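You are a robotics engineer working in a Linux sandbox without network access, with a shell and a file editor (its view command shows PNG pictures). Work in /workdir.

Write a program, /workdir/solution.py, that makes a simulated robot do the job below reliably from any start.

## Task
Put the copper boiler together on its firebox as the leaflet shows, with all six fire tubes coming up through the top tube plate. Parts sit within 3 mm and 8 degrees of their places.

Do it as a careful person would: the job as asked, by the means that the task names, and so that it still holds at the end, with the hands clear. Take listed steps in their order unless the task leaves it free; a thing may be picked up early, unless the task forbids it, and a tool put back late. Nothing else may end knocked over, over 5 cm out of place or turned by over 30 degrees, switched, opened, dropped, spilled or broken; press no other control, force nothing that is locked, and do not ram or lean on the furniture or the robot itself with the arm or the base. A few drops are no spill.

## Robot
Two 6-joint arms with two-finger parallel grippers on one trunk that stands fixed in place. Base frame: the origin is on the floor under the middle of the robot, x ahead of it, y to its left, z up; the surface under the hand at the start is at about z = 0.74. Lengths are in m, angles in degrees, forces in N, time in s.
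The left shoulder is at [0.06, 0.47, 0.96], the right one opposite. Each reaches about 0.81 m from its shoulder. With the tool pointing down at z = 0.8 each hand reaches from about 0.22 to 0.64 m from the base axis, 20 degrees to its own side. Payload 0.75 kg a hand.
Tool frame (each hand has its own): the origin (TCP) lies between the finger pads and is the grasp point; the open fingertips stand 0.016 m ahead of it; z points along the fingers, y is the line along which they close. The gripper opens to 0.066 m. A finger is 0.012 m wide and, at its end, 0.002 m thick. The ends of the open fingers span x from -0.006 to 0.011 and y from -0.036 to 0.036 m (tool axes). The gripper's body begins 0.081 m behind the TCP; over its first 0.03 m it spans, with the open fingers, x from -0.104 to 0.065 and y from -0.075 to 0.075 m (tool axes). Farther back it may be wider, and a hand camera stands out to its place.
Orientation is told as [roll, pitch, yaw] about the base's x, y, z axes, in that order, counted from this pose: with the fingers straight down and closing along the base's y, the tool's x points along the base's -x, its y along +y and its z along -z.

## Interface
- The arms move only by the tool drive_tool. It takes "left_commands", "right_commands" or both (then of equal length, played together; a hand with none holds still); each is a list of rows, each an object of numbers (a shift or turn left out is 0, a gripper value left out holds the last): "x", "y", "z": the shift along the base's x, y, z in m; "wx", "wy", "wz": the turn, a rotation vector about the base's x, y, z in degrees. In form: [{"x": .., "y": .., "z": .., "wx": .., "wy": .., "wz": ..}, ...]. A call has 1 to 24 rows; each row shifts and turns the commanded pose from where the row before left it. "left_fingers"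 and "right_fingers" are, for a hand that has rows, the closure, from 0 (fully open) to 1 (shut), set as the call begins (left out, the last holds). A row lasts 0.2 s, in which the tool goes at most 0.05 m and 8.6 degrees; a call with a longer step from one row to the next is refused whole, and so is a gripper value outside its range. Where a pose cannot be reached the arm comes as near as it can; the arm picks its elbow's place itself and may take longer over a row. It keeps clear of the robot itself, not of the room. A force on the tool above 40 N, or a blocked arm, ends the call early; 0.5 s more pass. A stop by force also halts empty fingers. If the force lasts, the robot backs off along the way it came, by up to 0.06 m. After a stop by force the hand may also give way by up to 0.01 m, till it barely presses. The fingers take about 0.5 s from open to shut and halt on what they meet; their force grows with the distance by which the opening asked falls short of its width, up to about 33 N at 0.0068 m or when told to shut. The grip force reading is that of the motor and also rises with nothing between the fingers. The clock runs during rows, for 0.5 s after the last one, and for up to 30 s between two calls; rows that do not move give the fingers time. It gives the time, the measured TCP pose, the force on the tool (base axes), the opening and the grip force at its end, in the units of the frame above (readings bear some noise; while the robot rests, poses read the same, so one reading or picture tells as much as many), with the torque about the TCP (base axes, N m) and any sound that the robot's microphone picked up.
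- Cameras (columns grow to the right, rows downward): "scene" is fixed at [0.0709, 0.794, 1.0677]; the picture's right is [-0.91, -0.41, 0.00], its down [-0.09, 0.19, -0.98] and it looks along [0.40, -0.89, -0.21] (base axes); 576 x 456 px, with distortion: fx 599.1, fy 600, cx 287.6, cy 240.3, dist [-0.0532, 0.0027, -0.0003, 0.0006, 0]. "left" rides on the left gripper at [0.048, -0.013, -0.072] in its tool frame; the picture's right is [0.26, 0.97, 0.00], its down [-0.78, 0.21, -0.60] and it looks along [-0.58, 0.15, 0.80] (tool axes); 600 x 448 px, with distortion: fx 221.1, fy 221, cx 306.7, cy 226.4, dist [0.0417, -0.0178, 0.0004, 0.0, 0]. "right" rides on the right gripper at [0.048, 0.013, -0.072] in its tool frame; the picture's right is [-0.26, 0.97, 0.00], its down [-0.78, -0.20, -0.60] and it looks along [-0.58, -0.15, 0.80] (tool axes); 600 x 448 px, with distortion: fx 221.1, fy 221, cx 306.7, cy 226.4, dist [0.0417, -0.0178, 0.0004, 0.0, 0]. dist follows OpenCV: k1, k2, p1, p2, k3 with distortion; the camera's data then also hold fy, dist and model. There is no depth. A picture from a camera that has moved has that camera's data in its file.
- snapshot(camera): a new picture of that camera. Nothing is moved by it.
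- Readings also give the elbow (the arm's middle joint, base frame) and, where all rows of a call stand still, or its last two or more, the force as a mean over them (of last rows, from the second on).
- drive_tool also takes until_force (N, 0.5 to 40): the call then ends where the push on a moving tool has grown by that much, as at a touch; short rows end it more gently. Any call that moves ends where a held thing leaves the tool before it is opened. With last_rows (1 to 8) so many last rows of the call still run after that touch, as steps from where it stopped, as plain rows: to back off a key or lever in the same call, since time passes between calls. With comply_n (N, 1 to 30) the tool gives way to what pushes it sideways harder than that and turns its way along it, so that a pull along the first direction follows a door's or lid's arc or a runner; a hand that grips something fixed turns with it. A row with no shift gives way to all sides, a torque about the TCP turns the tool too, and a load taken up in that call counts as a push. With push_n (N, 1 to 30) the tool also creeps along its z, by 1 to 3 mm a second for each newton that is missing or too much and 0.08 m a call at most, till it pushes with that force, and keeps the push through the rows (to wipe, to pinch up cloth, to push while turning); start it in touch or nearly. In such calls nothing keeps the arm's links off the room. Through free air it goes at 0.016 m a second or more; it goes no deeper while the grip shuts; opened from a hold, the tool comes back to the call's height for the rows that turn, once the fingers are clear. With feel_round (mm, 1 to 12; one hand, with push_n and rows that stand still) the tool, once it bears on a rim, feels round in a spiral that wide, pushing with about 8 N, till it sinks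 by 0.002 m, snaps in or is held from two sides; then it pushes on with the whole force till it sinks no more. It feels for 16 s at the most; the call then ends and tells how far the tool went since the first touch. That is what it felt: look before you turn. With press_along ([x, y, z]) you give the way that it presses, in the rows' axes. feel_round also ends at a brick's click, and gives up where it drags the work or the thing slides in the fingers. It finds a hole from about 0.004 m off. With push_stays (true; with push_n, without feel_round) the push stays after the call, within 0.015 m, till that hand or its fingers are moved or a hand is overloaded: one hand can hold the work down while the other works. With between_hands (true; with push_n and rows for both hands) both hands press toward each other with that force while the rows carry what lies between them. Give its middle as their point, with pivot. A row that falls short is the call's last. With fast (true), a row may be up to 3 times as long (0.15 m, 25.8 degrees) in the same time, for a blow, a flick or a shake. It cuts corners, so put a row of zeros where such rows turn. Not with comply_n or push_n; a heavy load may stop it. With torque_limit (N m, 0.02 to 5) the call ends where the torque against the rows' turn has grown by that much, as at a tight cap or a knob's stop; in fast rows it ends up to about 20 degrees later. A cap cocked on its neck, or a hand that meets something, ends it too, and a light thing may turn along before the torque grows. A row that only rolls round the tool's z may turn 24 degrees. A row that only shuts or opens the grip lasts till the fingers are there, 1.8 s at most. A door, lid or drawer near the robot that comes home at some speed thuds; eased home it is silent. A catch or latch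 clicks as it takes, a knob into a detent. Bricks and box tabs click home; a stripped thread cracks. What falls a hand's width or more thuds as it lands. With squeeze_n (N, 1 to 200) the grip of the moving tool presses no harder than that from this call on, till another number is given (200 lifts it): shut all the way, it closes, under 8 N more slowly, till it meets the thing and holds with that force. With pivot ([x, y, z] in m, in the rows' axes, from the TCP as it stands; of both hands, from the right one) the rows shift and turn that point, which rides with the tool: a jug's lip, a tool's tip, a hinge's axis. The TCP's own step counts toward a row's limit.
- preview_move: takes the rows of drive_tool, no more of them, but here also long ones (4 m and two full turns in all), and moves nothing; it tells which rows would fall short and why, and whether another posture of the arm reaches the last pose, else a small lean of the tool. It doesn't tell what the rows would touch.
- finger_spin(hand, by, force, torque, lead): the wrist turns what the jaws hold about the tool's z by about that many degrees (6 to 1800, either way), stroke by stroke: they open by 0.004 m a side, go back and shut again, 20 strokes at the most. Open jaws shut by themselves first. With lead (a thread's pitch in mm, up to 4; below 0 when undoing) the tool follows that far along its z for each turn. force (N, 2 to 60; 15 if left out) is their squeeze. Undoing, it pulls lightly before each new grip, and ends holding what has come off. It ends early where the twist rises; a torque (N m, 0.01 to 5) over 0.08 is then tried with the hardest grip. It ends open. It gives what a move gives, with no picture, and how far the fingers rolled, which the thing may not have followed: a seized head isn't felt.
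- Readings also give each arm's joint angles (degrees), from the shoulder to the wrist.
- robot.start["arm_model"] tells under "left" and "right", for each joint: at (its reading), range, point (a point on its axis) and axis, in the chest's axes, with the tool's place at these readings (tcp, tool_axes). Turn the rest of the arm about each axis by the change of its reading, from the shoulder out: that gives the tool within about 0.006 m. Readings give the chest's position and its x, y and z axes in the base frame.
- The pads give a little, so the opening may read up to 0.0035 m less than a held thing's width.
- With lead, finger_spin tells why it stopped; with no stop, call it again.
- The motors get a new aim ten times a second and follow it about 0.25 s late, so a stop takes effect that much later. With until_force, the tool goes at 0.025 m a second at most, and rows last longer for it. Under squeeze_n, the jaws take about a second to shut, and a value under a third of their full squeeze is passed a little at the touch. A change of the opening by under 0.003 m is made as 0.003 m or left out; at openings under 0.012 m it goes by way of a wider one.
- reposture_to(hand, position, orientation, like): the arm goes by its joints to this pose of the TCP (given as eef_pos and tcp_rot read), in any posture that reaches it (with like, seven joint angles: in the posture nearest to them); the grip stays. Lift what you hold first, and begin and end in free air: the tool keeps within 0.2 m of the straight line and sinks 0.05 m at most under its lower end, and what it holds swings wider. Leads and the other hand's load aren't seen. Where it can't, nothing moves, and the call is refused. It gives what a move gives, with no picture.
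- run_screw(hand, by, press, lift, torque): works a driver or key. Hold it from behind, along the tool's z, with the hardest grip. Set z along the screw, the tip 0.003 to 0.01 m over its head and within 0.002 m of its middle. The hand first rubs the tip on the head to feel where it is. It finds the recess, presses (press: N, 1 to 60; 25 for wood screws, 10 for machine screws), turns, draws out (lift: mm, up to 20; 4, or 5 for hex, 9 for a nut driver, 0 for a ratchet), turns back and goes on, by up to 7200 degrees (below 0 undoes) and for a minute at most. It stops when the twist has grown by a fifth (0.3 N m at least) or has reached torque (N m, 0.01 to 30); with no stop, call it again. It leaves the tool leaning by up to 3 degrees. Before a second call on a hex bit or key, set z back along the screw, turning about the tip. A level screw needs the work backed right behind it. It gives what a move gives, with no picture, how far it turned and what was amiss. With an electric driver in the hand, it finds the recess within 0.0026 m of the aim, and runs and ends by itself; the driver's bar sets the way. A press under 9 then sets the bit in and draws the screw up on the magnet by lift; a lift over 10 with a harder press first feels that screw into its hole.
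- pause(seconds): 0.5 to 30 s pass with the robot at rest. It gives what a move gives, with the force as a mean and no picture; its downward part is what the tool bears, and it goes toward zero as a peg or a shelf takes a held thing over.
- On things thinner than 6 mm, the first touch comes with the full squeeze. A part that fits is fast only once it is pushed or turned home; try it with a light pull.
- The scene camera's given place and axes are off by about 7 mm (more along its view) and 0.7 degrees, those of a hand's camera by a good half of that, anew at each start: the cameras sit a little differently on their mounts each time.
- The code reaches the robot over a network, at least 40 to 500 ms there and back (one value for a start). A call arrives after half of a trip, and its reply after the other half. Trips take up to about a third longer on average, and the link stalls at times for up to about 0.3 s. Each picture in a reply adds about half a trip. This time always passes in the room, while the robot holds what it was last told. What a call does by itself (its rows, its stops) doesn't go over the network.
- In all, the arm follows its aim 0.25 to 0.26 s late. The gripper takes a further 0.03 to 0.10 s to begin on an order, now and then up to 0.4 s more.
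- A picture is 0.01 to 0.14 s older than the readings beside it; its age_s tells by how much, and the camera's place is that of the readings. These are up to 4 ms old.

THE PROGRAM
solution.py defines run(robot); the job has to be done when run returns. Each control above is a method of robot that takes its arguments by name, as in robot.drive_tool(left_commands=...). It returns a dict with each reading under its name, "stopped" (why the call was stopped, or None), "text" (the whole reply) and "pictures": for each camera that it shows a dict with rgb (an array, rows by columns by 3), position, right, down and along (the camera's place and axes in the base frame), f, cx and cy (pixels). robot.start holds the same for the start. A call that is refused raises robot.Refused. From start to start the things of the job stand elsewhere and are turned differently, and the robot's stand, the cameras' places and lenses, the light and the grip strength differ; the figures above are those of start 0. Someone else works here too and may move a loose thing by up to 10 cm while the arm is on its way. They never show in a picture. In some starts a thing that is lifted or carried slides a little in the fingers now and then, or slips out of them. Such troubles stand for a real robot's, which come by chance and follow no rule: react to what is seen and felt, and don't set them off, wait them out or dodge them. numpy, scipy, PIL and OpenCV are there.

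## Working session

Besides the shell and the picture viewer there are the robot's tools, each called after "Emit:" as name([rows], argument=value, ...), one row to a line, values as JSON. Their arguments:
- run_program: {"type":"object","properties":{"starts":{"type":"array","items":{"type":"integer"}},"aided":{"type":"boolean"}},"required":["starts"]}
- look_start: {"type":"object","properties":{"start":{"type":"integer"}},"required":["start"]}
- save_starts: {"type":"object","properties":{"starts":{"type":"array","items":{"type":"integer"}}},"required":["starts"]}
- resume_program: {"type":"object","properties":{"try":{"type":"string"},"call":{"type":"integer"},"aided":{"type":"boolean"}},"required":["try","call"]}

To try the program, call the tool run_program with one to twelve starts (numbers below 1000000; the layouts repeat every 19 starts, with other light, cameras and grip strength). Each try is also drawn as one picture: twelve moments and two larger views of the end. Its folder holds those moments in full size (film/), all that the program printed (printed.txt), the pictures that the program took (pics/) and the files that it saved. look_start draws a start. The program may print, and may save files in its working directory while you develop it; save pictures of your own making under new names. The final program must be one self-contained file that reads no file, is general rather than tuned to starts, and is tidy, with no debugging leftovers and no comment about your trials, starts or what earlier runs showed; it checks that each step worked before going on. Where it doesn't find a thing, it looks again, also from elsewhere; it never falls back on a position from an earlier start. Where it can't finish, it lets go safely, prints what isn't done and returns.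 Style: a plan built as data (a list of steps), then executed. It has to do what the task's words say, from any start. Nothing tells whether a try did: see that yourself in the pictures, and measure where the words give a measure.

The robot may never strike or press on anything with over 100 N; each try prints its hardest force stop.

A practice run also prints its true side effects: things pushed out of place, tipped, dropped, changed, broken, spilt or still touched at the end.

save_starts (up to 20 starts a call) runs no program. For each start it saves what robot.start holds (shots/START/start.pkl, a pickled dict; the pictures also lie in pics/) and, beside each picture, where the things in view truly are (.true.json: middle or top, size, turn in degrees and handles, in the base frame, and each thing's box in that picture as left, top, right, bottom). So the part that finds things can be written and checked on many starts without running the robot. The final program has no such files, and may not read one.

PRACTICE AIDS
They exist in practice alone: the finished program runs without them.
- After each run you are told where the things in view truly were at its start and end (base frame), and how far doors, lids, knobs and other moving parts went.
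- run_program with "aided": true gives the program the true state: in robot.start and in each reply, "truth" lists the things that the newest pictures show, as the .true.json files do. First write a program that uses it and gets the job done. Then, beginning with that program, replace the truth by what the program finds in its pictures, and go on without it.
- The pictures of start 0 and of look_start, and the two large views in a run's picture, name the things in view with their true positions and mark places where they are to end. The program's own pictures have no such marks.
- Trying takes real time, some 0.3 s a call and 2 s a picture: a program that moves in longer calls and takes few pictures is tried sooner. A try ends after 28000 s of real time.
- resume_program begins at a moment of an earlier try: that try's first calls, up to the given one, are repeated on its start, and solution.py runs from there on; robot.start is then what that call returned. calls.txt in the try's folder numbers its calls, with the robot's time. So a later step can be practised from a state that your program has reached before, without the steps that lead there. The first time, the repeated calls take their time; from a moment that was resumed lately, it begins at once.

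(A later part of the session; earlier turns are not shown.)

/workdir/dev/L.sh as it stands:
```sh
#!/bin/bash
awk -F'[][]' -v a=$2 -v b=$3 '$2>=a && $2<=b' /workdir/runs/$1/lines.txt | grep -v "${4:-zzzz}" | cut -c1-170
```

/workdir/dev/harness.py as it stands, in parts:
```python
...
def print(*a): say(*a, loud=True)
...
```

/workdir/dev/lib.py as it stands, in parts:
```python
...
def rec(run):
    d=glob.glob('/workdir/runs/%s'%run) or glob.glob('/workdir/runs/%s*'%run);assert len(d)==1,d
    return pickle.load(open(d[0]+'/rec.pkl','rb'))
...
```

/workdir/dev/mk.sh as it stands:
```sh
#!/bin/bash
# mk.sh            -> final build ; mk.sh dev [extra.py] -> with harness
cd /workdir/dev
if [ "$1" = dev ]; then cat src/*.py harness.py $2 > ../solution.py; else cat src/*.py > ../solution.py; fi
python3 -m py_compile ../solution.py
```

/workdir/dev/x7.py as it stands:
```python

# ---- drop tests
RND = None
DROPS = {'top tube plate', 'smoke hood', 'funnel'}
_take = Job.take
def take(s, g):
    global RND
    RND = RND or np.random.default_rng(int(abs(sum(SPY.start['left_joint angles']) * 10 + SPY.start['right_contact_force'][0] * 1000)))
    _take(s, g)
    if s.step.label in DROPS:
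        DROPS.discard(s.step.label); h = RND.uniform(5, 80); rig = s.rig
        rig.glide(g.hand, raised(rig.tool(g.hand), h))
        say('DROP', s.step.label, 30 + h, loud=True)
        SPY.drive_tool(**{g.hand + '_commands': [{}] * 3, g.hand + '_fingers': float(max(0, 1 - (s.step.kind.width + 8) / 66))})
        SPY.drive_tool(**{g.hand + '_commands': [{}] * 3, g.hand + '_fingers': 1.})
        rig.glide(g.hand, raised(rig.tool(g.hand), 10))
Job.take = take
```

Emit:
run_program(starts=[38,40,42,44,45,47,48,51], aided=true)

```text
start 38: the program ran to its end; ended at 1156 s after 524 calls; force stops 0; side effects: none; picture: runs/020_start38/film.png
truly, at the start (base frame, m): copper fire tube middle [0.421, 0.102, 0.795], turned -90.0 degrees; copper fire tube middle [0.421, -0.168, 0.795], turned -90.0 degrees; copper fire tube middle [0.455, 0.102, 0.795], turned -90.0 degrees; copper fire tube middle [0.455, -0.168, 0.795], turned -90.0 degrees; copper fire tube middle [0.489, 0.102, 0.795], turned -90.0 degrees; copper fire tube middle [0.489, -0.168, 0.795], turned -90.0 degrees; copper boiler shell middle [0.515, 0.264, 0.794], turned -107.0 degrees; top tube plate middle [0.364, -0.304, 0.762], turned -66.0 degrees; black smoke hood middle [0.558, -0.316, 0.769], turned 158.0 degrees; brass topped funnel pipe middle [0.376, 0.313, 0.772], turned 34.0 degrees; boiler firebox middle [0.485, -0.033, 0.784], turned -90.0 degrees; boiler kit board middle [0.435, -0.033, 0.754], turned -90.0 degrees; boiler leaflet middle [0.697, -0.033, 0.873], turned -90.0 degrees
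truly, at the end (base frame, m): copper boiler shell middle [0.485, -0.033, 0.838], turned -99.0 degrees; top tube plate middle [0.485, -0.032, 0.89], turned -150.0 degrees; black smoke hood middle [0.485, -0.032, 0.907], turned -144.0 degrees; brass topped funnel pipe middle [0.485, -0.032, 0.946], turned -84.0 degrees; boiler kit board middle [0.435, -0.033, 0.754], turned -90.0 degrees; boiler firebox middle [0.485, -0.033, 0.784], turned -90.0 degrees
[273] DROP top tube plate 61.8
[276] top tube plate: the top tube plate has left the fingers.
[346] DROP smoke hood 67.6
[349] smoke hood: the smoke hood has left the fingers.
[412] DROP funnel 92.4
[413] !! heard: thud
[415] funnel: the funnel has left the fingers.
[453] funnel: the left arm can't reach its aim.
[524] The boiler is put together.
calls 524 strokes 11 cpu 101

start 40: the program ran to its end; ended at 1140 s after 531 calls; force stops 0; side effects: none; picture: runs/020_start40/film.png
truly, at the start (base frame, m): copper fire tube middle [0.321, 0.102, 0.795], turned -90.0 degrees; copper fire tube middle [0.321, -0.168, 0.795], turned -90.0 degrees; copper fire tube middle [0.355, 0.102, 0.795], turned -90.0 degrees; copper fire tube middle [0.355, -0.168, 0.795], turned -90.0 degrees; copper fire tube middle [0.389, 0.102, 0.795], turned -90.0 degrees; copper fire tube middle [0.389, -0.168, 0.795], turned -90.0 degrees; copper boiler shell middle [0.369, 0.235, 0.794], turned 16.0 degrees; top tube plate middle [0.297, -0.33, 0.762], turned 12.0 degrees; black smoke hood middle [0.439, -0.319, 0.769], turned -158.0 degrees; brass topped funnel pipe middle [0.376, 0.307, 0.772], turned 172.0 degrees; boiler firebox middle [0.385, -0.033, 0.784], turned -90.0 degrees; boiler kit board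 middle [0.335, -0.033, 0.754], turned -90.0 degrees; boiler leaflet middle [0.599, -0.026, 0.873], turned -89.0 degrees
truly, at the end (base frame, m): copper boiler shell middle [0.385, -0.034, 0.838], turned 34.0 degrees; top tube plate middle [0.385, -0.033, 0.89], turned 90.0 degrees; black smoke hood middle [0.385, -0.033, 0.907], turned 160.0 degrees; brass topped funnel pipe middle [0.385, -0.033, 0.946], turned 112.0 degrees; boiler firebox middle [0.385, -0.033, 0.784], turned -90.0 degrees; boiler kit board middle [0.335, -0.033, 0.754], turned -90.0 degrees
[283] DROP top tube plate 58.7
[286] top tube plate: the top tube plate has left the fingers.
[349] smoke hood: the smoke hood is not where it was.
[387] DROP smoke hood 38.6
[390] smoke hood: the smoke hood has left the fingers.
[471] DROP funnel 82.0
[472] !! heard: thud
[474] funnel: the funnel has left the fingers.
[531] The boiler is put together.
calls 531 strokes 11 cpu 97

start 42: the program ran to its end; ended at 1136 s after 481 calls; force stops 0; side effects: none; picture: runs/020_start42/film.png
truly, at the start (base frame, m): copper fire tube middle [0.371, 0.052, 0.795], turned -90.0 degrees; copper fire tube middle [0.371, -0.218, 0.795], turned -90.0 degrees; copper fire tube middle [0.405, 0.052, 0.795], turned -90.0 degrees; copper fire tube middle [0.405, -0.218, 0.795], turned -90.0 degrees; copper fire tube middle [0.439, 0.052, 0.795], turned -90.0 degrees; copper fire tube middle [0.439, -0.218, 0.795], turned -90.0 degrees; copper boiler shell middle [0.503, 0.209, 0.794], turned 94.0 degrees; top tube plate middle [0.343, -0.395, 0.762], turned -39.0 degrees; black smoke hood middle [0.464, -0.382, 0.769], turned 165.0 degrees; brass topped funnel pipe middle [0.395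, 0.177, 0.781], turned 70.0 degrees; boiler firebox middle [0.435, -0.083, 0.784], turned -90.0 degrees; boiler kit board middle [0.385, -0.083, 0.754], turned -90.0 degrees; boiler leaflet middle [0.648, -0.133, 0.873], turned -90.0 degrees
truly, at the end (base frame, m): copper boiler shell middle [0.435, -0.082, 0.838], turned 120.0 degrees; top tube plate middle [0.435, -0.083, 0.89], turned -90.0 degrees; black smoke hood middle [0.436, -0.083, 0.907], turned -122.0 degrees; brass topped funnel pipe middle [0.436, -0.083, 0.946], turned 89.0 degrees; boiler kit board middle [0.385, -0.083, 0.754], turned -90.0 degrees; boiler firebox middle [0.435, -0.083, 0.784], turned -90.0 degrees
[285] DROP top tube plate 42.6
[288] top tube plate: the top tube plate has left the fingers.
[355] DROP smoke hood 94.0
[356] !! heard: thud
[358] smoke hood: the smoke hood has left the fingers.
[420] DROP funnel 70.6
[423] funnel: the funnel has left the fingers.
[481] The boiler is put together.
calls 481 strokes 12 cpu 96

start 44: the program ran to its end; ended at 1082 s after 472 calls; force stops 0; side effects: none; picture: runs/020_start44/film.png
truly, at the start (base frame, m): copper fire tube middle [0.371, 0.152, 0.795], turned -90.0 degrees; copper fire tube middle [0.371, -0.118, 0.795], turned -90.0 degrees; copper fire tube middle [0.405, 0.152, 0.795], turned -90.0 degrees; copper fire tube middle [0.405, -0.118, 0.795], turned -90.0 degrees; copper fire tube middle [0.439, 0.152, 0.795], turned -90.0 degrees; copper fire tube middle [0.439, -0.118, 0.795], turned -90.0 degrees; copper boiler shell middle [0.459, 0.298, 0.794], turned 66.0 degrees; top tube plate middle [0.312, -0.256, 0.762], turned -11.0 degrees; black smoke hood middle [0.426, -0.32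, 0.766], turned 39.0 degrees; brass topped funnel pipe middle [0.37, 0.331, 0.781], turned -18.0 degrees; boiler firebox middle [0.435, 0.017, 0.784], turned -90.0 degrees; boiler kit board middle [0.385, 0.017, 0.754], turned -90.0 degrees; boiler leaflet middle [0.646, 0.041, 0.873], turned -91.0 degrees
truly, at the end (base frame, m): copper boiler shell middle [0.435, 0.016, 0.838], turned 78.0 degrees; top tube plate middle [0.436, 0.016, 0.89], turned -90.0 degrees; black smoke hood middle [0.436, 0.016, 0.907], turned 156.0 degrees; brass topped funnel pipe middle [0.436, 0.016, 0.946], turned 36.0 degrees; boiler kit board middle [0.385, 0.017, 0.754], turned -90.0 degrees; boiler firebox middle [0.435, 0.017, 0.784], turned -90.0 degrees; yellow duster middle [0.378, -0.675, 0.766], its own corners [[0.354, -0.721, 0.741], [0.268, -0.661, 0.744], [0.413, -0.682, 0.81], [0.429, -0.762, 0.747]], 19% lying open
[283] DROP top tube plate 53.0
[286] top tube plate: the top tube plate has left the fingers.
[347] DROP smoke hood 107.3
[348] !! heard: thud
[350] smoke hood: the smoke hood has left the fingers.
[410] DROP funnel 59.5
[413] funnel: the funnel has left the fingers.
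[472] The boiler is put together.
calls 472 strokes 11 cpu 85

start 45: the program ran to its end; ended at 1090 s after 474 calls; force stops 0; side effects: none; picture: runs/020_start45/film.png
truly, at the start (base frame, m): copper fire tube middle [0.421, 0.052, 0.795], turned -90.0 degrees; copper fire tube middle [0.421, -0.218, 0.795], turned -90.0 degrees; copper fire tube middle [0.455, 0.052, 0.795], turned -90.0 degrees; copper fire tube middle [0.455, -0.218, 0.795], turned -90.0 degrees; copper fire tube middle [0.489, 0.052, 0.795], turned -90.0 degrees; copper fire tube middle [0.489, -0.218, 0.795], turned -90.0 degrees; copper boiler shell middle [0.479, 0.154, 0.794], turned -64.0 degrees; top tube plate middle [0.379, -0.418, 0.759], turned 121.0 degrees; black smoke hood middle [0.482, -0.371, 0.769], turned -17.0 degrees; brass topped funnel pipe middle [0.383, 0.218, 0.781], turned -96.0 degrees; boiler firebox middle [0.485, -0.083, 0.784], turned -90.0 degrees; boiler kit board middle [0.435, -0.083, 0.754], turned -90.0 degrees; boiler leaflet middle [0.701, -0.071, 0.873], turned -90.0 degrees
truly, at the end (base frame, m): copper boiler shell middle [0.485, -0.082, 0.838], turned -124.0 degrees; top tube plate middle [0.485, -0.082, 0.89], turned -150.0 degrees; black smoke hood middle [0.485, -0.082, 0.907], turned 53.0 degrees; brass topped funnel pipe middle [0.486, -0.082, 0.946], turned -56.0 degrees; boiler kit board middle [0.435, -0.083, 0.754], turned -90.0 degrees; boiler firebox middle [0.485, -0.083, 0.784], turned -90.0 degrees
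[275] DROP top tube plate 68.5
[278] top tube plate: the top tube plate has left the fingers.
[347] DROP smoke hood 106.2
[348] !! heard: thud
[350] smoke hood: the smoke hood has left the fingers.
[415] DROP funnel 104.6
[416] !! heard: thud
[418] funnel: the funnel has left the fingers.
[474] The boiler is put together.
calls 474 strokes 11 cpu 84

start 47: the program ran to its end; ended at 1188 s after 498 calls; force stops 0; side effects: none; picture: runs/020_start47/film.png
truly, at the start (base frame, m): copper fire tube middle [0.321, 0.102, 0.795], turned -90.0 degrees; copper fire tube middle [0.321, -0.168, 0.795], turned -90.0 degrees; copper fire tube middle [0.355, 0.102, 0.795], turned -90.0 degrees; copper fire tube middle [0.355, -0.168, 0.795], turned -90.0 degrees; copper fire tube middle [0.389, 0.102, 0.795], turned -90.0 degrees; copper fire tube middle [0.389, -0.168, 0.795], turned -90.0 degrees; copper boiler shell middle [0.389, 0.275, 0.794], turned 93.0 degrees; top tube plate middle [0.323, -0.297, 0.762], turned 178.0 degrees; black smoke hood middle [0.429, -0.334, 0.769], turned -24.0 degrees; brass topped funnel pipe middle [0.322, 0.243, 0.781], turned -26.0 degrees; boiler firebox middle [0.385, -0.033, 0.784], turned -90.0 degrees; boiler kit board middle [0.335, -0.033, 0.754], turned -90.0 degrees; boiler leaflet middle [0.593, -0.016, 0.873], turned -90.0 degrees
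truly, at the end (base frame, m): copper boiler shell middle [0.385, -0.033, 0.838], turned 105.0 degrees; top tube plate middle [0.386, -0.033, 0.89], turned -150.0 degrees; black smoke hood middle [0.386, -0.034, 0.907], turned 68.0 degrees; brass topped funnel pipe middle [0.386, -0.034, 0.946], turned 7.0 degrees; boiler firebox middle [0.385, -0.033, 0.784], turned -90.0 degrees; boiler kit board middle [0.335, -0.033, 0.754], turned -90.0 degrees
[299] DROP top tube plate 73.4
[302] top tube plate: the top tube plate has left the fingers.
[369] DROP smoke hood 46.2
[372] smoke hood: the smoke hood has left the fingers.
[436] DROP funnel 89.0
[439] funnel: the funnel has left the fingers.
[498] The boiler is put together.
calls 498 strokes 11 cpu 95

start 48: the program ran to its end; ended at 933 s after 462 calls; force stops 0; side effects: none; picture: runs/020_start48/film.png
truly, at the start (base frame, m): copper fire tube middle [0.271, 0.152, 0.795], turned -90.0 degrees; copper fire tube middle [0.271, -0.118, 0.795], turned -90.0 degrees; copper fire tube middle [0.305, 0.152, 0.795], turned -90.0 degrees; copper fire tube middle [0.305, -0.118, 0.795], turned -90.0 degrees; copper fire tube middle [0.339, 0.152, 0.795], turned -90.0 degrees; copper fire tube middle [0.339, -0.118, 0.795], turned -90.0 degrees; copper boiler shell middle [0.35, 0.3, 0.794], turned 41.0 degrees; top tube plate middle [0.235, -0.301, 0.762], turned 65.0 degrees; black smoke hood middle [0.392, -0.235, 0.769], turned 132.0 degrees; brass topped funnel pipe middle [0.282, 0.321, 0.781], turned -179.0 degrees; boiler firebox middle [0.335, 0.017, 0.784], turned -90.0 degrees; boiler kit board middle [0.285, 0.017, 0.754], turned -90.0 degrees; boiler leaflet middle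 [0.544, 0.039, 0.873], turned -89.0 degrees
truly, at the end (base frame, m): copper boiler shell middle [0.334, 0.017, 0.838], turned -31.0 degrees; top tube plate middle [0.334, 0.017, 0.89], turned 30.0 degrees; black smoke hood middle [0.335, 0.017, 0.907], turned 115.0 degrees; brass topped funnel pipe middle [0.335, 0.017, 0.946], turned 95.0 degrees; boiler firebox middle [0.335, 0.017, 0.784], turned -90.0 degrees; boiler kit board middle [0.285, 0.017, 0.754], turned -90.0 degrees; yellow duster middle [0.278, -0.675, 0.766], its own corners [[0.254, -0.721, 0.741], [0.169, -0.661, 0.744], [0.314, -0.682, 0.81], [0.329, -0.762, 0.747]], 19% lying open; boiler leaflet middle [0.544, 0.039, 0.873], turned -89.0 degrees
[274] DROP top tube plate 93.3
[277] top tube plate: the top tube plate has left the fingers.
[337] DROP smoke hood 52.2
[340] smoke hood: the smoke hood has left the fingers.
[402] DROP funnel 84.0
[405] funnel: the funnel has left the fingers.
[462] The boiler is put together.
calls 462 strokes 11 cpu 91

start 51: the program ran to its end; ended at 1079 s after 483 calls; force stops 0; side effects: none; picture: runs/020_start51/film.png
truly, at the start (base frame, m): copper fire tube middle [0.371, 0.102, 0.795], turned -90.0 degrees; copper fire tube middle [0.371, -0.168, 0.795], turned -90.0 degrees; copper fire tube middle [0.405, 0.102, 0.795], turned -90.0 degrees; copper fire tube middle [0.405, -0.168, 0.795], turned -90.0 degrees; copper fire tube middle [0.439, 0.102, 0.795], turned -90.0 degrees; copper fire tube middle [0.439, -0.168, 0.795], turned -90.0 degrees; copper boiler shell middle [0.522, 0.28, 0.791], turned 158.0 degrees; top tube plate middle [0.324, -0.279, 0.762], turned -112.0 degrees; black smoke hood middle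 [0.453, -0.363, 0.767], turned -164.0 degrees; brass topped funnel pipe middle [0.446, 0.236, 0.781], turned 170.0 degrees; boiler firebox middle [0.435, -0.033, 0.784], turned -90.0 degrees; boiler kit board middle [0.385, -0.033, 0.754], turned -90.0 degrees; boiler leaflet middle [0.651, -0.035, 0.873], turned -90.0 degrees
truly, at the end (base frame, m): copper boiler shell middle [0.435, -0.033, 0.838], turned 92.0 degrees; top tube plate middle [0.435, -0.033, 0.89], turned -151.0 degrees; black smoke hood middle [0.436, -0.032, 0.907], turned -86.0 degrees; brass topped funnel pipe middle [0.436, -0.033, 0.946], turned 101.0 degrees; boiler kit board middle [0.385, -0.033, 0.754], turned -90.0 degrees; boiler firebox middle [0.435, -0.033, 0.784], turned -90.0 degrees
[293] DROP top tube plate 43.3
[296] top tube plate: the top tube plate has left the fingers.
[362] DROP smoke hood 37.0
[365] smoke hood: the smoke hood has left the fingers.
[429] DROP funnel 101.9
[430] !! heard: thud
[432] funnel: the funnel has left the fingers.
[483] The boiler is put together.
calls 483 strokes 12 cpu 89
```

```bash
cd /workdir/dev; ./mk.sh dev "x7.py x8.py"; tail -8 ../solution.py
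```

```text
        rig.glide(g.hand, raised(rig.tool(g.hand), 10))
Job.take = take
DROPS.clear(); DROPS.update({'fire tube 2', 'shell'})
_prep = Job.prepare
def prepare(s):
    _prep(s)
    s.world.local['firebox'] = pose((-25, 45, 0), Z * .15) @ s.world.local['firebox']
Job.prepare = prepare
```

Emit:
run_program(starts=[39,41,43,46,48,55], aided=true)

```text
start 39: the program ran to its end; ended at 1165 s after 505 calls; force stops 0; side effects: none; picture: runs/021_start39/film.png
truly, at the start (base frame, m): copper fire tube middle [0.421, 0.102, 0.795], turned -90.0 degrees; copper fire tube middle [0.421, -0.168, 0.795], turned -90.0 degrees; copper fire tube middle [0.455, 0.102, 0.795], turned -90.0 degrees; copper fire tube middle [0.455, -0.168, 0.795], turned -90.0 degrees; copper fire tube middle [0.489, 0.102, 0.795], turned -90.0 degrees; copper fire tube middle [0.489, -0.168, 0.795], turned -90.0 degrees; copper boiler shell middle [0.367, 0.265, 0.794], turned 62.0 degrees; top tube plate middle [0.404, -0.362, 0.76], turned -25.0 degrees; black smoke hood middle [0.496, -0.332, 0.769], turned 70.0 degrees; brass topped funnel pipe middle [0.451, 0.265, 0.781], turned 94.0 degrees; boiler kit board middle [0.435, -0.033, 0.754], turned -90.0 degrees; boiler firebox middle [0.485, -0.033, 0.784], turned -90.0 degrees; boiler leaflet middle [0.697, -0.033, 0.873], turned -90.0 degrees
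truly, at the end (base frame, m): copper boiler shell middle [0.486, -0.033, 0.838], turned -10.0 degrees; top tube plate middle [0.486, -0.033, 0.89], turned -30.0 degrees; black smoke hood middle [0.486, -0.033, 0.907], turned 67.0 degrees; brass topped funnel pipe middle [0.486, -0.033, 0.946], turned 118.0 degrees; boiler kit board middle [0.435, -0.033, 0.754], turned -90.0 degrees; boiler firebox middle [0.485, -0.033, 0.784], turned -90.0 degrees
[62] fire tube 1: the firebox is not where it was.
[149] DROP fire tube 2 50.8
[152] fire tube 2: the fire tube has left the fingers.
[343] DROP shell 72.5
[346] shell: the shell has left the fingers.
[505] The boiler is put together.
calls 505 strokes 13 cpu 98

start 41: the program ran to its end; ended at 1016 s after 479 calls; force stops 0; side effects: boiler shell is still touched; picture: runs/021_start41/film.png
truly, at the start (base frame, m): copper fire tube middle [0.371, 0.052, 0.795], turned -90.0 degrees; copper fire tube middle [0.371, -0.218, 0.795], turned -90.0 degrees; copper fire tube middle [0.405, 0.052, 0.795], turned -90.0 degrees; copper fire tube middle [0.405, -0.218, 0.795], turned -90.0 degrees; copper fire tube middle [0.439, 0.052, 0.795], turned -90.0 degrees; copper fire tube middle [0.439, -0.218, 0.795], turned -90.0 degrees; copper boiler shell middle [0.477, 0.255, 0.791], turned 78.0 degrees; top tube plate middle [0.391, -0.325, 0.762], turned 45.0 degrees; black smoke hood middle [0.424, -0.423, 0.765], turned -84.0 degrees; brass topped funnel pipe middle [0.296, 0.268, 0.772], turned 150.0 degrees; boiler firebox middle [0.435, -0.083, 0.784], turned -90.0 degrees; boiler kit board middle [0.385, -0.083, 0.754], turned -90.0 degrees; boiler leaflet middle [0.647, -0.089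, 0.873], turned -91.0 degrees
truly, at the end (base frame, m): copper fire tube middle [0.435, -0.065, 0.845], turned -104.0 degrees; copper fire tube middle [0.451, -0.092, 0.845], turned -105.0 degrees; copper fire tube middle [0.419, -0.092, 0.845], turned -135.0 degrees; copper fire tube middle [0.435, -0.102, 0.845], turned -51.0 degrees; copper fire tube middle [0.419, -0.074, 0.845], turned -121.0 degrees; copper fire tube middle [0.451, -0.074, 0.845], turned -58.0 degrees; copper boiler shell middle [0.293, -0.355, 0.883], turned -155.0 degrees; top tube plate middle [0.391, -0.325, 0.762], turned 45.0 degrees; black smoke hood middle [0.424, -0.423, 0.765], turned -84.0 degrees; brass topped funnel pipe middle [0.296, 0.268, 0.772], turned 150.0 degrees; boiler kit board middle [0.385, -0.083, 0.754], turned -90.0 degrees; boiler firebox middle [0.435, -0.083, 0.784], turned -90.0 degrees; yellow duster middle [0.378, -0.775, 0.766], its own corners [[0.354, -0.821, 0.741], [0.268, -0.761, 0.744], [0.413, -0.782, 0.81], [0.429, -0.862, 0.747]], 19% lying open; boiler leaflet middle [0.647, -0.089, 0.873], turned -91.0 degrees
[85] fire tube 1: the firebox is not where it was.
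[157] DROP fire tube 2 81.4
[160] fire tube 2: the fire tube has left the fingers.
[345] DROP shell 88.7
[348] shell: the shell has left the fingers.
[374] shell: the shell can't be fitted as it is held.
[400] shell: the shell can't be fitted as it is held.
[439] shell: the shell can't be fitted as it is held.
[465] shell: the shell can't be fitted as it is held.
[468] shell: there is no room to set the shell down.
[469] clearing the hands: there is no room to set the shell down.
[471] clearing the hands: there is no room to set the shell down.
[473] clearing the hands: there is no room to set the shell down.
[475] clearing the hands: there is no room to set the shell down.
[477] clearing the hands: there is no room to set the shell down.
[479] clearing the hands: there is no room to set the shell down.
[479] Not done: shell, top tube plate, smoke hood, funnel
calls 479 strokes 6 cpu 113

start 43: the program ran to its end; ended at 879 s after 382 calls; force stops 0; side effects: boiler shell is still touched; picture: runs/021_start43/film.png
truly, at the start (base frame, m): copper fire tube middle [0.321, 0.102, 0.795], turned -90.0 degrees; copper fire tube middle [0.321, -0.168, 0.795], turned -90.0 degrees; copper fire tube middle [0.355, 0.102, 0.795], turned -90.0 degrees; copper fire tube middle [0.355, -0.168, 0.795], turned -90.0 degrees; copper fire tube middle [0.389, 0.102, 0.795], turned -90.0 degrees; copper fire tube middle [0.389, -0.168, 0.795], turned -90.0 degrees; copper boiler shell middle [0.299, 0.302, 0.791], turned -99.0 degrees; top tube plate middle [0.267, -0.288, 0.762], turned 8.0 degrees; black smoke hood middle [0.404, -0.376, 0.765], turned -117.0 degrees; brass topped funnel pipe middle [0.456, 0.279, 0.781], turned -34.0 degrees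; boiler firebox middle [0.385, -0.033, 0.784], turned -90.0 degrees; boiler kit board middle [0.335, -0.033, 0.754], turned -90.0 degrees; boiler leaflet middle [0.597, -0.033, 0.873], turned -90.0 degrees; green valve box middle [0.395, 0.307, 0.548], turned -90.0 degrees
truly, at the end (base frame, m): copper fire tube middle [0.401, -0.042, 0.845], turned -134.0 degrees; copper fire tube middle [0.401, -0.024, 0.845], turned -44.0 degrees; copper boiler shell middle [0.306, 0.346, 0.885], turned 150.0 degrees; top tube plate middle [0.267, -0.288, 0.762], turned 8.0 degrees; black smoke hood middle [0.404, -0.376, 0.765], turned -117.0 degrees; brass topped funnel pipe middle [0.456, 0.279, 0.781], turned -34.0 degrees; green valve box middle [0.395, 0.307, 0.548], turned -90.0 degrees; boiler firebox middle [0.385, -0.033, 0.784], turned -90.0 degrees; boiler kit board middle [0.335, -0.033, 0.754], turned -90.0 degrees; red whistle box middle [0.472, 0.307, 0.545], turned -90.0 degrees; order board middle [0.48, 0.307, 0.524], turned -90.0 degrees; blue gauge box middle [0.55, 0.352, 0.547], turned -90.0 degrees
[59] fire tube 1: the firebox is not where it was.
[129] DROP fire tube 2 108.7
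[132] fire tube 2: the fire tube has left the fingers.
[334] DROP shell 44.0
[337] shell: the shell has left the fingers.
[366] shell: the shell can't be fitted as it is held.
[368] shell: there is no room to set the shell down.
[369] shell: there is no room to set the shell down.
[370] shell: there is no room to set the shell down.
[371] shell: there is no room to set the shell down.
[372] clearing the hands: there is no room to set the shell down.
[374] clearing the hands: there is no room to set the shell down.
[376] clearing the hands: there is no room to set the shell down.
[378] clearing the hands: there is no room to set the shell down.
[380] clearing the hands: there is no room to set the shell down.
[382] clearing the hands: there is no room to set the shell down.
[382] Not done: shell, top tube plate, smoke hood, funnel
calls 382 strokes 6 cpu 77

start 46: the program ran to its end; ended at 842 s after 377 calls; force stops 1, the hardest at 40 N; side effects: boiler shell is still touched; picture: runs/021_start46/film.png
truly, at the start (base frame, m): copper fire tube middle [0.421, 0.002, 0.795], turned -90.0 degrees; copper fire tube middle [0.421, -0.268, 0.795], turned -90.0 degrees; copper fire tube middle [0.455, 0.002, 0.795], turned -90.0 degrees; copper fire tube middle [0.455, -0.268, 0.795], turned -90.0 degrees; copper fire tube middle [0.489, 0.002, 0.795], turned -90.0 degrees; copper fire tube middle [0.489, -0.268, 0.795], turned -90.0 degrees; copper boiler shell middle [0.458, 0.142, 0.794], turned 146.0 degrees; top tube plate middle [0.391, -0.401, 0.762], turned -158.0 degrees; black smoke hood middle [0.559, -0.412, 0.769], turned 28.0 degrees; brass topped funnel pipe middle [0.353, 0.129, 0.781], turned -100.0 degrees; boiler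 firebox middle [0.485, -0.133, 0.784], turned -90.0 degrees; boiler kit board middle [0.435, -0.133, 0.754], turned -90.0 degrees; boiler leaflet middle [0.697, -0.133, 0.873], turned -90.0 degrees
truly, at the end (base frame, m): copper fire tube middle [0.485, -0.151, 0.845], turned -103.0 degrees; copper fire tube middle [0.469, -0.124, 0.845], turned -90.0 degrees; copper fire tube middle [0.469, -0.142, 0.845], turned -90.0 degrees; copper boiler shell middle [0.461, 0.136, 0.808], turned 147.0 degrees; top tube plate middle [0.391, -0.401, 0.762], turned -158.0 degrees; black smoke hood middle [0.559, -0.412, 0.769], turned 28.0 degrees; brass topped funnel pipe middle [0.353, 0.129, 0.781], turned -100.0 degrees; boiler firebox middle [0.485, -0.133, 0.784], turned -90.0 degrees; boiler kit board middle [0.435, -0.133, 0.754], turned -90.0 degrees; boiler leaflet middle [0.697, -0.133, 0.873], turned -90.0 degrees
[58] fire tube 1: the firebox is not where it was.
[130] DROP fire tube 2 57.6
[133] fire tube 2: the fire tube has left the fingers.
[325] DROP shell 109.5
[326] !! heard: thud
[328] shell: the shell has left the fingers.
[353] shell: the right arm fell short of its aim.
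[354] !! stopped in row 4 (right hand): the arm was blocked; the commanded pose is now the measured one
[354] shell: the right arm was stopped (stopped in row 4 (right hand): the arm was blocked; the commanded pose is now the measured one).
[355] !! stopped in row 7 (right hand): the arm was blocked; the commanded pose is now the measured one
[355] shell: the right arm was stopped (stopped in row 7 (right hand): the arm was blocked; the commanded pose is now the measured one).
[356] shell: the right arm fell short of its aim.
[358] !! stopped in row 6 (right hand): the force on the tool passed its limit at 40 N (the readings are from after the stop); the commanded pose is now the measured one
[358] shell: the right arm was stopped (stopped in row 6 (right hand): the force on the tool passed its limit at 40 N (the readings are from after the stop); the commanded pose is now the measured one).
[361] !! right hand out of reach, approached as far as the arm can: row 1 (row 1: the arm is stretched; short by 0.024 m and 2.0 degrees)
[361] clearing the hands: the right arm fell short of its aim.
[364] clearing the hands: the right arm fell short of its aim.
[366] !! stopped in row 8 (right hand): the arm was blocked; the commanded pose is now the measured one
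[366] clearing the hands: the right arm was stopped (stopped in row 8 (right hand): the arm was blocked; the commanded pose is now the measured one).
[370] !! stopped in row 10 (right hand): the arm was blocked; the commanded pose is now the measured one
[370] clearing the hands: the right arm was stopped (stopped in row 10 (right hand): the arm was blocked; the commanded pose is now the measured one).
[374] !! right hand out of reach, approached as far as the arm can: row 1 (row 1: the arm is stretched; short by 0.008 m and 1.0 degrees)
[374] clearing the hands: the right arm fell short of its aim.
[377] clearing the hands: the right arm fell short of its aim.
[377] Not done: shell, top tube plate, smoke hood, funnel
calls 377 strokes 6 cpu 67

start 48: the program ran to its end; ended at 1056 s after 366 calls; force stops 0; side effects: boiler tube5 is still touched; picture: runs/021_start48/film.png
truly, at the start (base frame, m): copper fire tube middle [0.271, 0.152, 0.795], turned -90.0 degrees; copper fire tube middle [0.271, -0.118, 0.795], turned -90.0 degrees; copper fire tube middle [0.305, 0.152, 0.795], turned -90.0 degrees; copper fire tube middle [0.305, -0.118, 0.795], turned -90.0 degrees; copper fire tube middle [0.339, 0.152, 0.795], turned -90.0 degrees; copper fire tube middle [0.339, -0.118, 0.795], turned -90.0 degrees; copper boiler shell middle [0.35, 0.3, 0.794], turned 41.0 degrees; top tube plate middle [0.235, -0.301, 0.762], turned 65.0 degrees; black smoke hood middle [0.392, -0.235, 0.769], turned 132.0 degrees; brass topped funnel pipe middle [0.282, 0.321, 0.781], turned -179.0 degrees; boiler firebox middle [0.335, 0.017, 0.784], turned -90.0 degrees; boiler kit board middle [0.285, 0.017, 0.754], turned -90.0 degrees; boiler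 leaflet middle [0.544, 0.039, 0.873], turned -89.0 degrees
truly, at the end (base frame, m): copper fire tube middle [0.271, 0.152, 0.795], turned -90.0 degrees; copper fire tube middle [0.271, -0.118, 0.795], turned -90.0 degrees; copper fire tube middle [0.305, 0.152, 0.795], turned -90.0 degrees; copper fire tube middle [0.305, -0.118, 0.795], turned -90.0 degrees; copper fire tube middle [0.339, 0.152, 0.795], turned -90.0 degrees; copper boiler shell middle [0.35, 0.3, 0.794], turned 41.0 degrees; top tube plate middle [0.235, -0.301, 0.762], turned 65.0 degrees; black smoke hood middle [0.392, -0.235, 0.769], turned 132.0 degrees; brass topped funnel pipe middle [0.282, 0.321, 0.781], turned -179.0 degrees; boiler firebox middle [0.335, 0.017, 0.784], turned -90.0 degrees; boiler kit board middle [0.285, 0.017, 0.754], turned -90.0 degrees; yellow duster middle [0.278, -0.675, 0.766], its own corners [[0.254, -0.721, 0.741], [0.169, -0.661, 0.744], [0.314, -0.682, 0.81], [0.329, -0.762, 0.747]], 19% lying open; boiler leaflet middle [0.544, 0.039, 0.873], turned -89.0 degrees
[70] fire tube 1: the firebox is not where it was.
[81] !! heard: thud, thud
[157] fire tube 1: the fire tube can't be found.
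[209] fire tube 1: the fire tube can't be found.
[261] fire tube 1: the fire tube can't be found.
[313] fire tube 1: the fire tube can't be found.
[365] fire tube 1: the fire tube can't be found.
[366] Not done: fire tube 1, fire tube 2, fire tube 3, fire tube 4, fire tube 5, fire tube 6, shell, top tube plate, smoke hood, funnel
calls 366 strokes 0 cpu 144

start 55: the program ran to its end; ended at 1328 s after 594 calls; force stops 0; side effects: none; picture: runs/021_start55/film.png
truly, at the start (base frame, m): copper fire tube middle [0.421, 0.102, 0.795], turned -90.0 degrees; copper fire tube middle [0.421, -0.168, 0.795], turned -90.0 degrees; copper fire tube middle [0.455, 0.102, 0.795], turned -90.0 degrees; copper fire tube middle [0.455, -0.168, 0.795], turned -90.0 degrees; copper fire tube middle [0.489, 0.102, 0.795], turned -90.0 degrees; copper fire tube middle [0.489, -0.168, 0.795], turned -90.0 degrees; copper boiler shell middle [0.515, 0.228, 0.794], turned 17.0 degrees; top tube plate middle [0.362, -0.311, 0.762], turned 5.0 degrees; black smoke hood middle [0.513, -0.293, 0.769], turned 165.0 degrees; brass topped funnel pipe middle [0.469, 0.321, 0.772], turned -73.0 degrees; boiler firebox middle [0.485, -0.033, 0.784], turned -90.0 degrees; boiler kit board middle [0.435, -0.033, 0.754], turned -90.0 degrees; boiler leaflet middle [0.697, -0.097, 0.873], turned -89.0 degrees
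truly, at the end (base frame, m): copper boiler shell middle [0.486, -0.033, 0.838], turned -62.0 degrees; top tube plate middle [0.485, -0.033, 0.89], turned -30.0 degrees; black smoke hood middle [0.485, -0.033, 0.907], turned 170.0 degrees; brass topped funnel pipe middle [0.485, -0.033, 0.946], turned -153.0 degrees; boiler kit board middle [0.435, -0.033, 0.754], turned -90.0 degrees; boiler firebox middle [0.485, -0.033, 0.784], turned -90.0 degrees
[65] fire tube 1: the firebox is not where it was.
[142] DROP fire tube 2 104.6
[143] !! heard: thud
[145] fire tube 2: the fire tube has left the fingers.
[296] fire tube 6: the fire tube can't be fitted as it is held.
[356] fire tube 6: the right arm can't reach its aim.
[420] DROP shell 99.4
[421] !! heard: thud
[423] shell: the shell has left the fingers.
[594] The boiler is put together.
calls 594 strokes 13 cpu 124
```

```bash
cd /workdir/dev; ./L.sh 021_start46 318 380 | cut -c1-190; echo; ./L.sh 021_start43 334 372 | cut -c1-150
```

```text
[319]   look l firebx:- rackss:1.00/12 shell7:0.97/79
[323] hold 59.2 [-0.0 -0.7 70.2]
[325] DROP shell 109.5
[326] !! heard: thud
[328] shell: the shell has left the fingers.
[333] route left 1
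[334] route right 1
[337]   look l firebx:0.98/154 rackss:0.98/59 funne8:0.80/40 top t9:- smoke0:- | r firebx:0.97/110 rackss:1.00/29 funne8:- top t9:0.90/135 smoke0:1.00/50
[338]   look l firebx:0.98/154 rackss:0.98/59
[338] find shell #12 left T [ 469.5  138.1  788.0] tilt 3
[341]   look l firebx:1.00/29 rackss:1.00/32 shell2:0.91/93
[341] is_there shell #12 T
[341] STEP shell
[342] route left 1
[343] route right 1
[345] take shell #12 right lean 50
[346]   look r firebx:- rackss:- shell2:0.90/78
[348]   look r firebx:- rackss:- shell2:0.89/97
[350]   look r firebx:- rackss:- shell2:0.92/66
[352] hold 59.6 [-0.3 -0.1 69.1]
[353] shell: the right arm fell short of its aim.
[354] !! stopped in row 4 (right hand): the arm was blocked; the commanded pose is now the measured one
[354] shell: the right arm was stopped (stopped in row 4 (right hand): the arm was blocked; the commanded pose is now the measured one).
[355] !! stopped in row 7 (right hand): the arm was blocked; the commanded pose is now the measured one
[355] shell: the right arm was stopped (stopped in row 7 (right hand): the arm was blocked; the commanded pose is now the measured one).
[356] shell: the right arm fell short of its aim.
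[357]   look r firebx:- rackss:- shell2:1.00/74
[358] !! stopped in row 6 (right hand): the force on the tool passed its limit at 40 N (the readings are from after the stop); the commanded pose is now the measured one
[358] shell: the right arm was stopped (stopped in row 6 (right hand): the force on the tool passed its limit at 40 N (the readings are from after the stop); the commande
[360]   look r firebx:- rackss:- shell2:1.00/73
[361] !! right hand out of reach, approached as far as the arm can: row 1 (row 1: the arm is stretched; short by 0.024 m and 2.0 degrees)
[361] clearing the hands: the right arm fell short of its aim.
[363]   look r firebx:- rackss:- shell2:1.00/73
[364] clearing the hands: the right arm fell short of its aim.
[366] !! stopped in row 8 (right hand): the arm was blocked; the commanded pose is now the measured one
[366] clearing the hands: the right arm was stopped (stopped in row 8 (right hand): the arm was blocked; the commanded pose is now the measured one).
[369]   look r firebx:- rackss:- shell2:0.99/73
[370] !! stopped in row 10 (right hand): the arm was blocked; the commanded pose is now the measured one
[370] clearing the hands: the right arm was stopped (stopped in row 10 (right hand): the arm was blocked; the commanded pose is now the measured one).
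[373]   look r firebx:- rackss:- shell2:0.97/74
[374] !! right hand out of reach, approached as far as the arm can: row 1 (row 1: the arm is stretched; short by 0.008 m and 1.0 degrees)
[374] clearing the hands: the right arm fell short of its aim.
[376]   look r firebx:- rackss:- shell2:0.97/73
[377] clearing the hands: the right arm fell short of its aim.
[377] Not done: shell, top tube plate, smoke hood, funnel

[334] DROP shell 44.0
[337] shell: the shell has left the fingers.
[341] route left 1
[342] route right 1
[345]   look l firebx:0.99/69 rackss:0.98/49 funne8:0.87/85 top t9:- smoke0:- | r firebx:0.96/68 rackss:0.96/49 funne8:- top t9:1.00/156 smoke0:1.00/6
[348]   look r firebx:0.95/188 rackss:0.91/45
[348] is_there firebox T
[349]   look l firebx:- rackss:1.00/19
[349] find shell #12 left T [ 304.3  344.7  772.6] tilt 90
[352]   look l firebx:- rackss:1.00/14 shell2:0.99/131
[352] is_there shell #12 T
[352] STEP shell
[355] take shell #12 left lean 130
[356]   look l firebx:- rackss:- shell2:0.95/123
[358]   look l firebx:- rackss:- shell2:0.96/113
[360]   look l firebx:- rackss:- shell2:0.91/120
[364] hold 59.6 [-0.2 -0.3 20.1]
[366]   look l firebx:- rackss:- shell2:0.95/74
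[366] shell: the shell can't be fitted as it is held.
[368]   look l firebx:- rackss:- shell2:0.96/74
[368] shell: there is no room to set the shell down.
[369]   look l firebx:- rackss:- shell2:0.96/74
[369] shell: there is no room to set the shell down.
[370]   look l firebx:- rackss:- shell2:0.96/74
[370] shell: there is no room to set the shell down.
[371]   look l firebx:- rackss:- shell2:0.97/74
[371] shell: there is no room to set the shell down.
[372]   look l firebx:- rackss:- shell2:0.95/74
[372] clearing the hands: there is no room to set the shell down.
```

View /workdir/runs/021_start46/film.png

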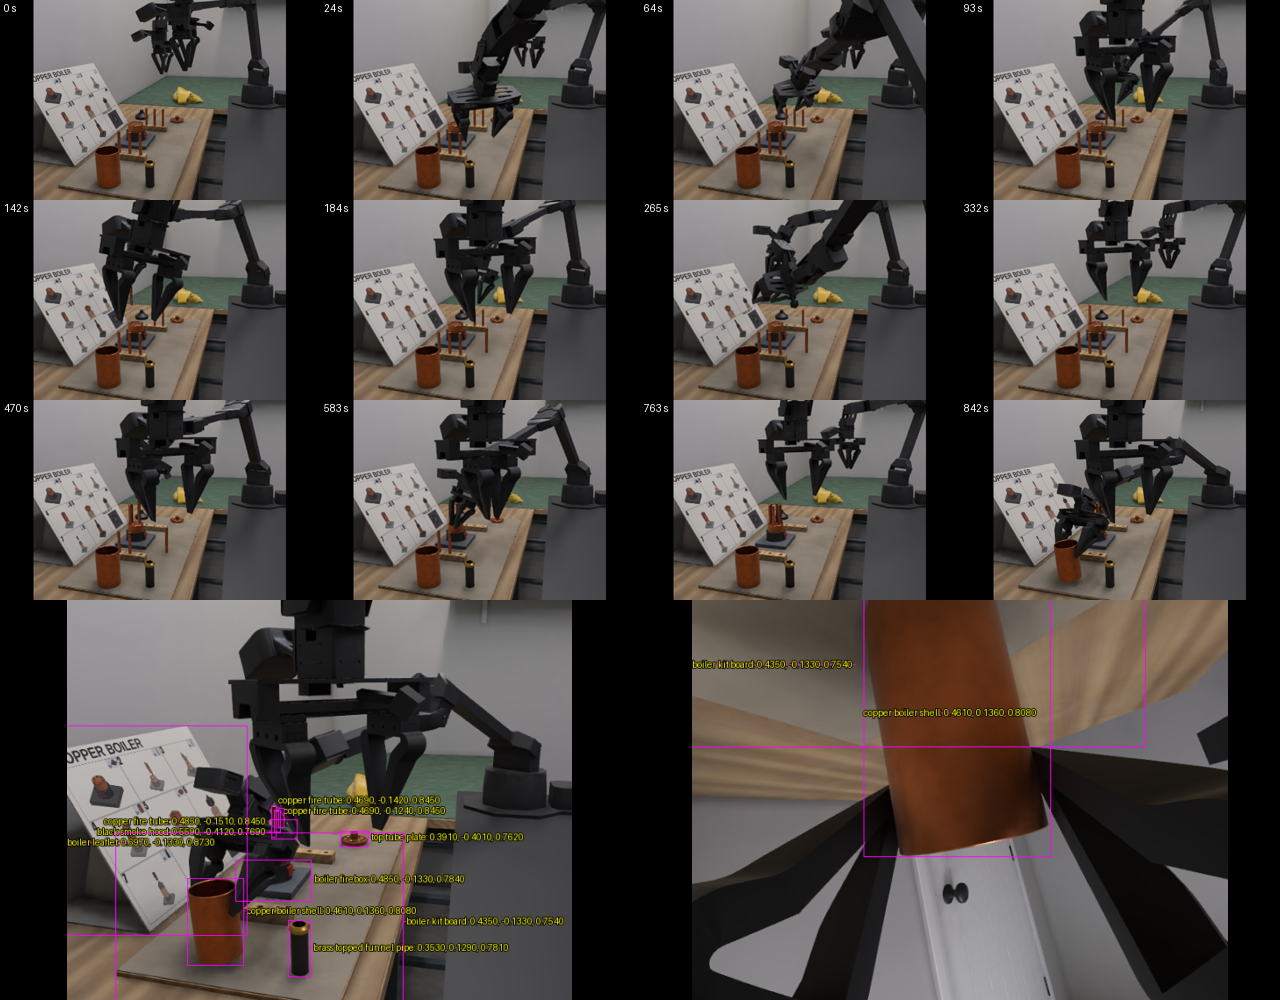

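```bash
cd /workdir/dev; cat > y4.py <<'E'
from lib import *
def calls(run,a,b,h):
    R=rec(run)
    for n,k,args,r in R['calls']:
        if a<=n<=b and h+'_commands' in args:
            rows=args[h+'_commands'];s=np.sum([[x.get(c,0) for c in ('x','y','z','wx','wy','wz')] for x in rows],0)*(1000,1000,1000,1,1,1)
            print(n,len(rows),'cmd',s.round(0),'pos',np.array(r[h+'_eef_pos'])*1000,'q',r[h+'_joint angles'],'F',r[h+'_contact_force'],r['stopped'] and r['stopped'][:50])
np.set_printoptions(precision=0)
if __name__=='__main__': calls(sys.argv[1],int(sys.argv[2]),int(sys.argv[3]),sys.argv[4])
E
python3 y4.py 021_start46 344 366 right; python3 y4.py 021_start46 315 325 left; grep -n "STEP shell" -A25 ../runs/019_start27/lines.txt | grep -v look | cut -c1-100 | head -20
```

```text
344 24 cmd [163. 321. -50.  33. -15.  27.] pos [419.  -8. 952.] q [46.4, 29.4, 0.0, 74.8, 22.6, 49.1, -32.6] F [-4.7, -5.5, -0.9] None
345 19 cmd [ 35. 118. -55.  14. -11.   5.] pos [ 452.  113.  880.] q [51.0, 53.1, 0.0, 52.3, 33.9, 34.1, -46.8] F [1.9, 2.1, 0.8] None
347 10 cmd [  1.   1. -39.   1.   1.   1.] pos [ 453.  114.  845.] q [50.5, 56.6, 0.0, 52.9, 40.7, 31.4, -54.3] F [0.9, 1.4, 0.2] None
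349 8 cmd [  4.  15. -13.  -0.   0.  -0.] pos [ 457.  126.  827.] q [51.2, 61.8, 0.0, 45.7, 36.9, 32.6, -49.6] F [-5.2, -5.6, 0.1] None
351 8 cmd [ 2.  9. -7.  0. -0. -4.] pos [ 458.  136.  818.] q [52.7, 63.9, 0.0, 43.4, 30.5, 29.6, -40.3] F [-4.1, -2.9, -0.4] None
352 3 cmd [ 0.  0.  0.  0.  0.  0.] pos [ 458.  136.  818.] q [52.8, 63.8, 0.0, 43.4, 30.3, 29.4, -39.9] F [2.8, 2.8, 0.2] None
353 11 cmd [ 1.  2. 44.  1. -1. -0.] pos [ 455.  133.  818.] q [52.8, 63.5, 0.0, 43.0, 28.1, 31.7, -37.3] F [13.7, 15.2, -8.5] None
354 13 cmd [ -3.  -3. 108.   0.  -0.  -0.] pos [ 454.  131.  822.] q [52.8, 63.5, 0.0, 41.5, 25.7, 34.8, -34.2] F [2.0, 4.7, -1.3] stopped in row 4 (right hand): the arm was blocked
355 14 cmd [  3.   3. 148.   3.  -2.  -0.] pos [ 456.  131.  839.] q [52.8, 63.6, 0.0, 37.0, 21.8, 40.4, -29.5] F [3.2, 2.9, -1.2] stopped in row 7 (right hand): the arm was blocked
356 12 cmd [  3.   3. 124.   3.  -2.  -0.] pos [ 460.  136.  912.] q [52.9, 65.4, 0.0, 19.4, 16.6, 55.2, -21.9] F [3.4, 4.1, -7.5] None
358 16 cmd [  4. -32. -70.  -0.   0.  -0.] pos [ 459.  126.  864.] q [52.1, 63.8, 0.0, 31.0, 20.0, 48.2, -26.6] F [-6.8, -9.8, -3.7] stopped in row 6 (right hand): the force on the to
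359 8 cmd [ 3.  4. 76.  3. -2.  0.] pos [ 463.  133.  930.] q [52.2, 65.4, 0.0, 16.3, 17.6, 57.7, -22.5] F [-1.3, -2.9, -3.5] None
361 18 cmd [  3. -23. -57.   2.  -2.   0.] pos [ 464.  135.  967.] q [52.2, 63.8, 0.0, 13.8, 17.5, 58.6, -22.3] F [-2.3, -2.6, -1.3] None
364 15 cmd [   1.    1. -125.   -0.    0.    0.] pos [ 462.  131.  837.] q [52.1, 62.8, 0.0, 40.8, 27.0, 34.8, -35.6] F [0.5, 1.3, -2.4] None
366 11 cmd [-2. -3. 84. -0. -0.  0.] pos [ 457.  126.  849.] q [52.1, 62.9, 0.0, 36.0, 22.3, 43.6, -29.7] F [2.8, 4.1, -1.4] stopped in row 8 (right hand): the arm was blocked
316 11 cmd [ -6.   1. -35.   0.  -4.   2.] pos [ 451.  171.  839.] q [18.6, 33.4, 0.0, 109.2, 87.7, 52.8, -135.6] F [-0.7, 1.4, -0.9] None
318 7 cmd [  2. -17.  -8.   1.  -0.   0.] pos [ 453.  156.  830.] q [20.6, 35.6, 0.0, 107.1, 88.9, 51.2, -135.5] F [-1.0, 0.8, -2.1] None
320 6 cmd [  2. -10.  -5.  -0.  -0.   1.] pos [ 455.  144.  826.] q [22.3, 36.5, 0.0, 106.2, 91.2, 49.5, -136.0] F [0.8, 0.0, -0.5] None
321 5 cmd [-0.  1. -1.  0.  0.  0.] pos [ 455.  144.  824.] q [22.2, 36.7, 0.0, 106.2, 91.5, 49.5, -136.2] F [0.7, -0.6, -1.3] None
322 5 cmd [-0.  0. -0.  0.  0.  0.] pos [ 456.  145.  824.] q [22.1, 36.7, 0.0, 106.3, 91.3, 49.5, -136.0] F [1.0, 0.2, -0.7] None
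323 3 cmd [ 0.  0.  0.  0.  0.  0.] pos [ 455.  145.  824.] q [22.1, 36.7, 0.0, 106.2, 91.1, 49.5, -136.0] F [-1.0, -0.9, 0.0] None
324 11 cmd [ 1. -1. 37. -1. -1.  0.] pos [ 456.  145.  854.] q [22.2, 32.4, 0.0, 106.5, 87.8, 49.5, -130.7] F [1.7, 0.1, -3.7] None
325 14 cmd [-2.  1. 78.  0.  0.  0.] pos [ 457.  145.  931.] q [22.2, 22.4, 0.0, 104.9, 78.2, 50.4, -115.5] F [0.0, -0.5, -5.6] None
168:[226] STEP shell
169-[231] take shell #7 left lean 60
173-[238] hold 59.5 [-0.4 -1.0 70.4]
175-[240] route right 1
176-[241] route left 3
177-[247] at [  0.2  -0.1 162.6]
179-[249] seen [  0.6  -0.1 162.3]
180-[250] at [  1.4  -0.5 150.3]
182-[252] seen [  1.4  -0.6 150.0]
183-[254] stroke 10 [  0.2  -0.1 135.2] [2.9, -4.0, -1.9]
184-[254] at [  0.2  -0.1 135.2]
186-[256] seen [  0.2  -0.2 134.9]
187-[257] at [ 0.4 -0.5 80.5]
189-[259] seen [ 0.4 -0.2 80.3]
190-[261] stroke 10 [-0.2  1.5 62.4] [-5.1, 4.5, -3.3]
191-[261] at [-0.2  1.5 62.4]
193-[263] seen [-0.5  0.3 62.3]
```

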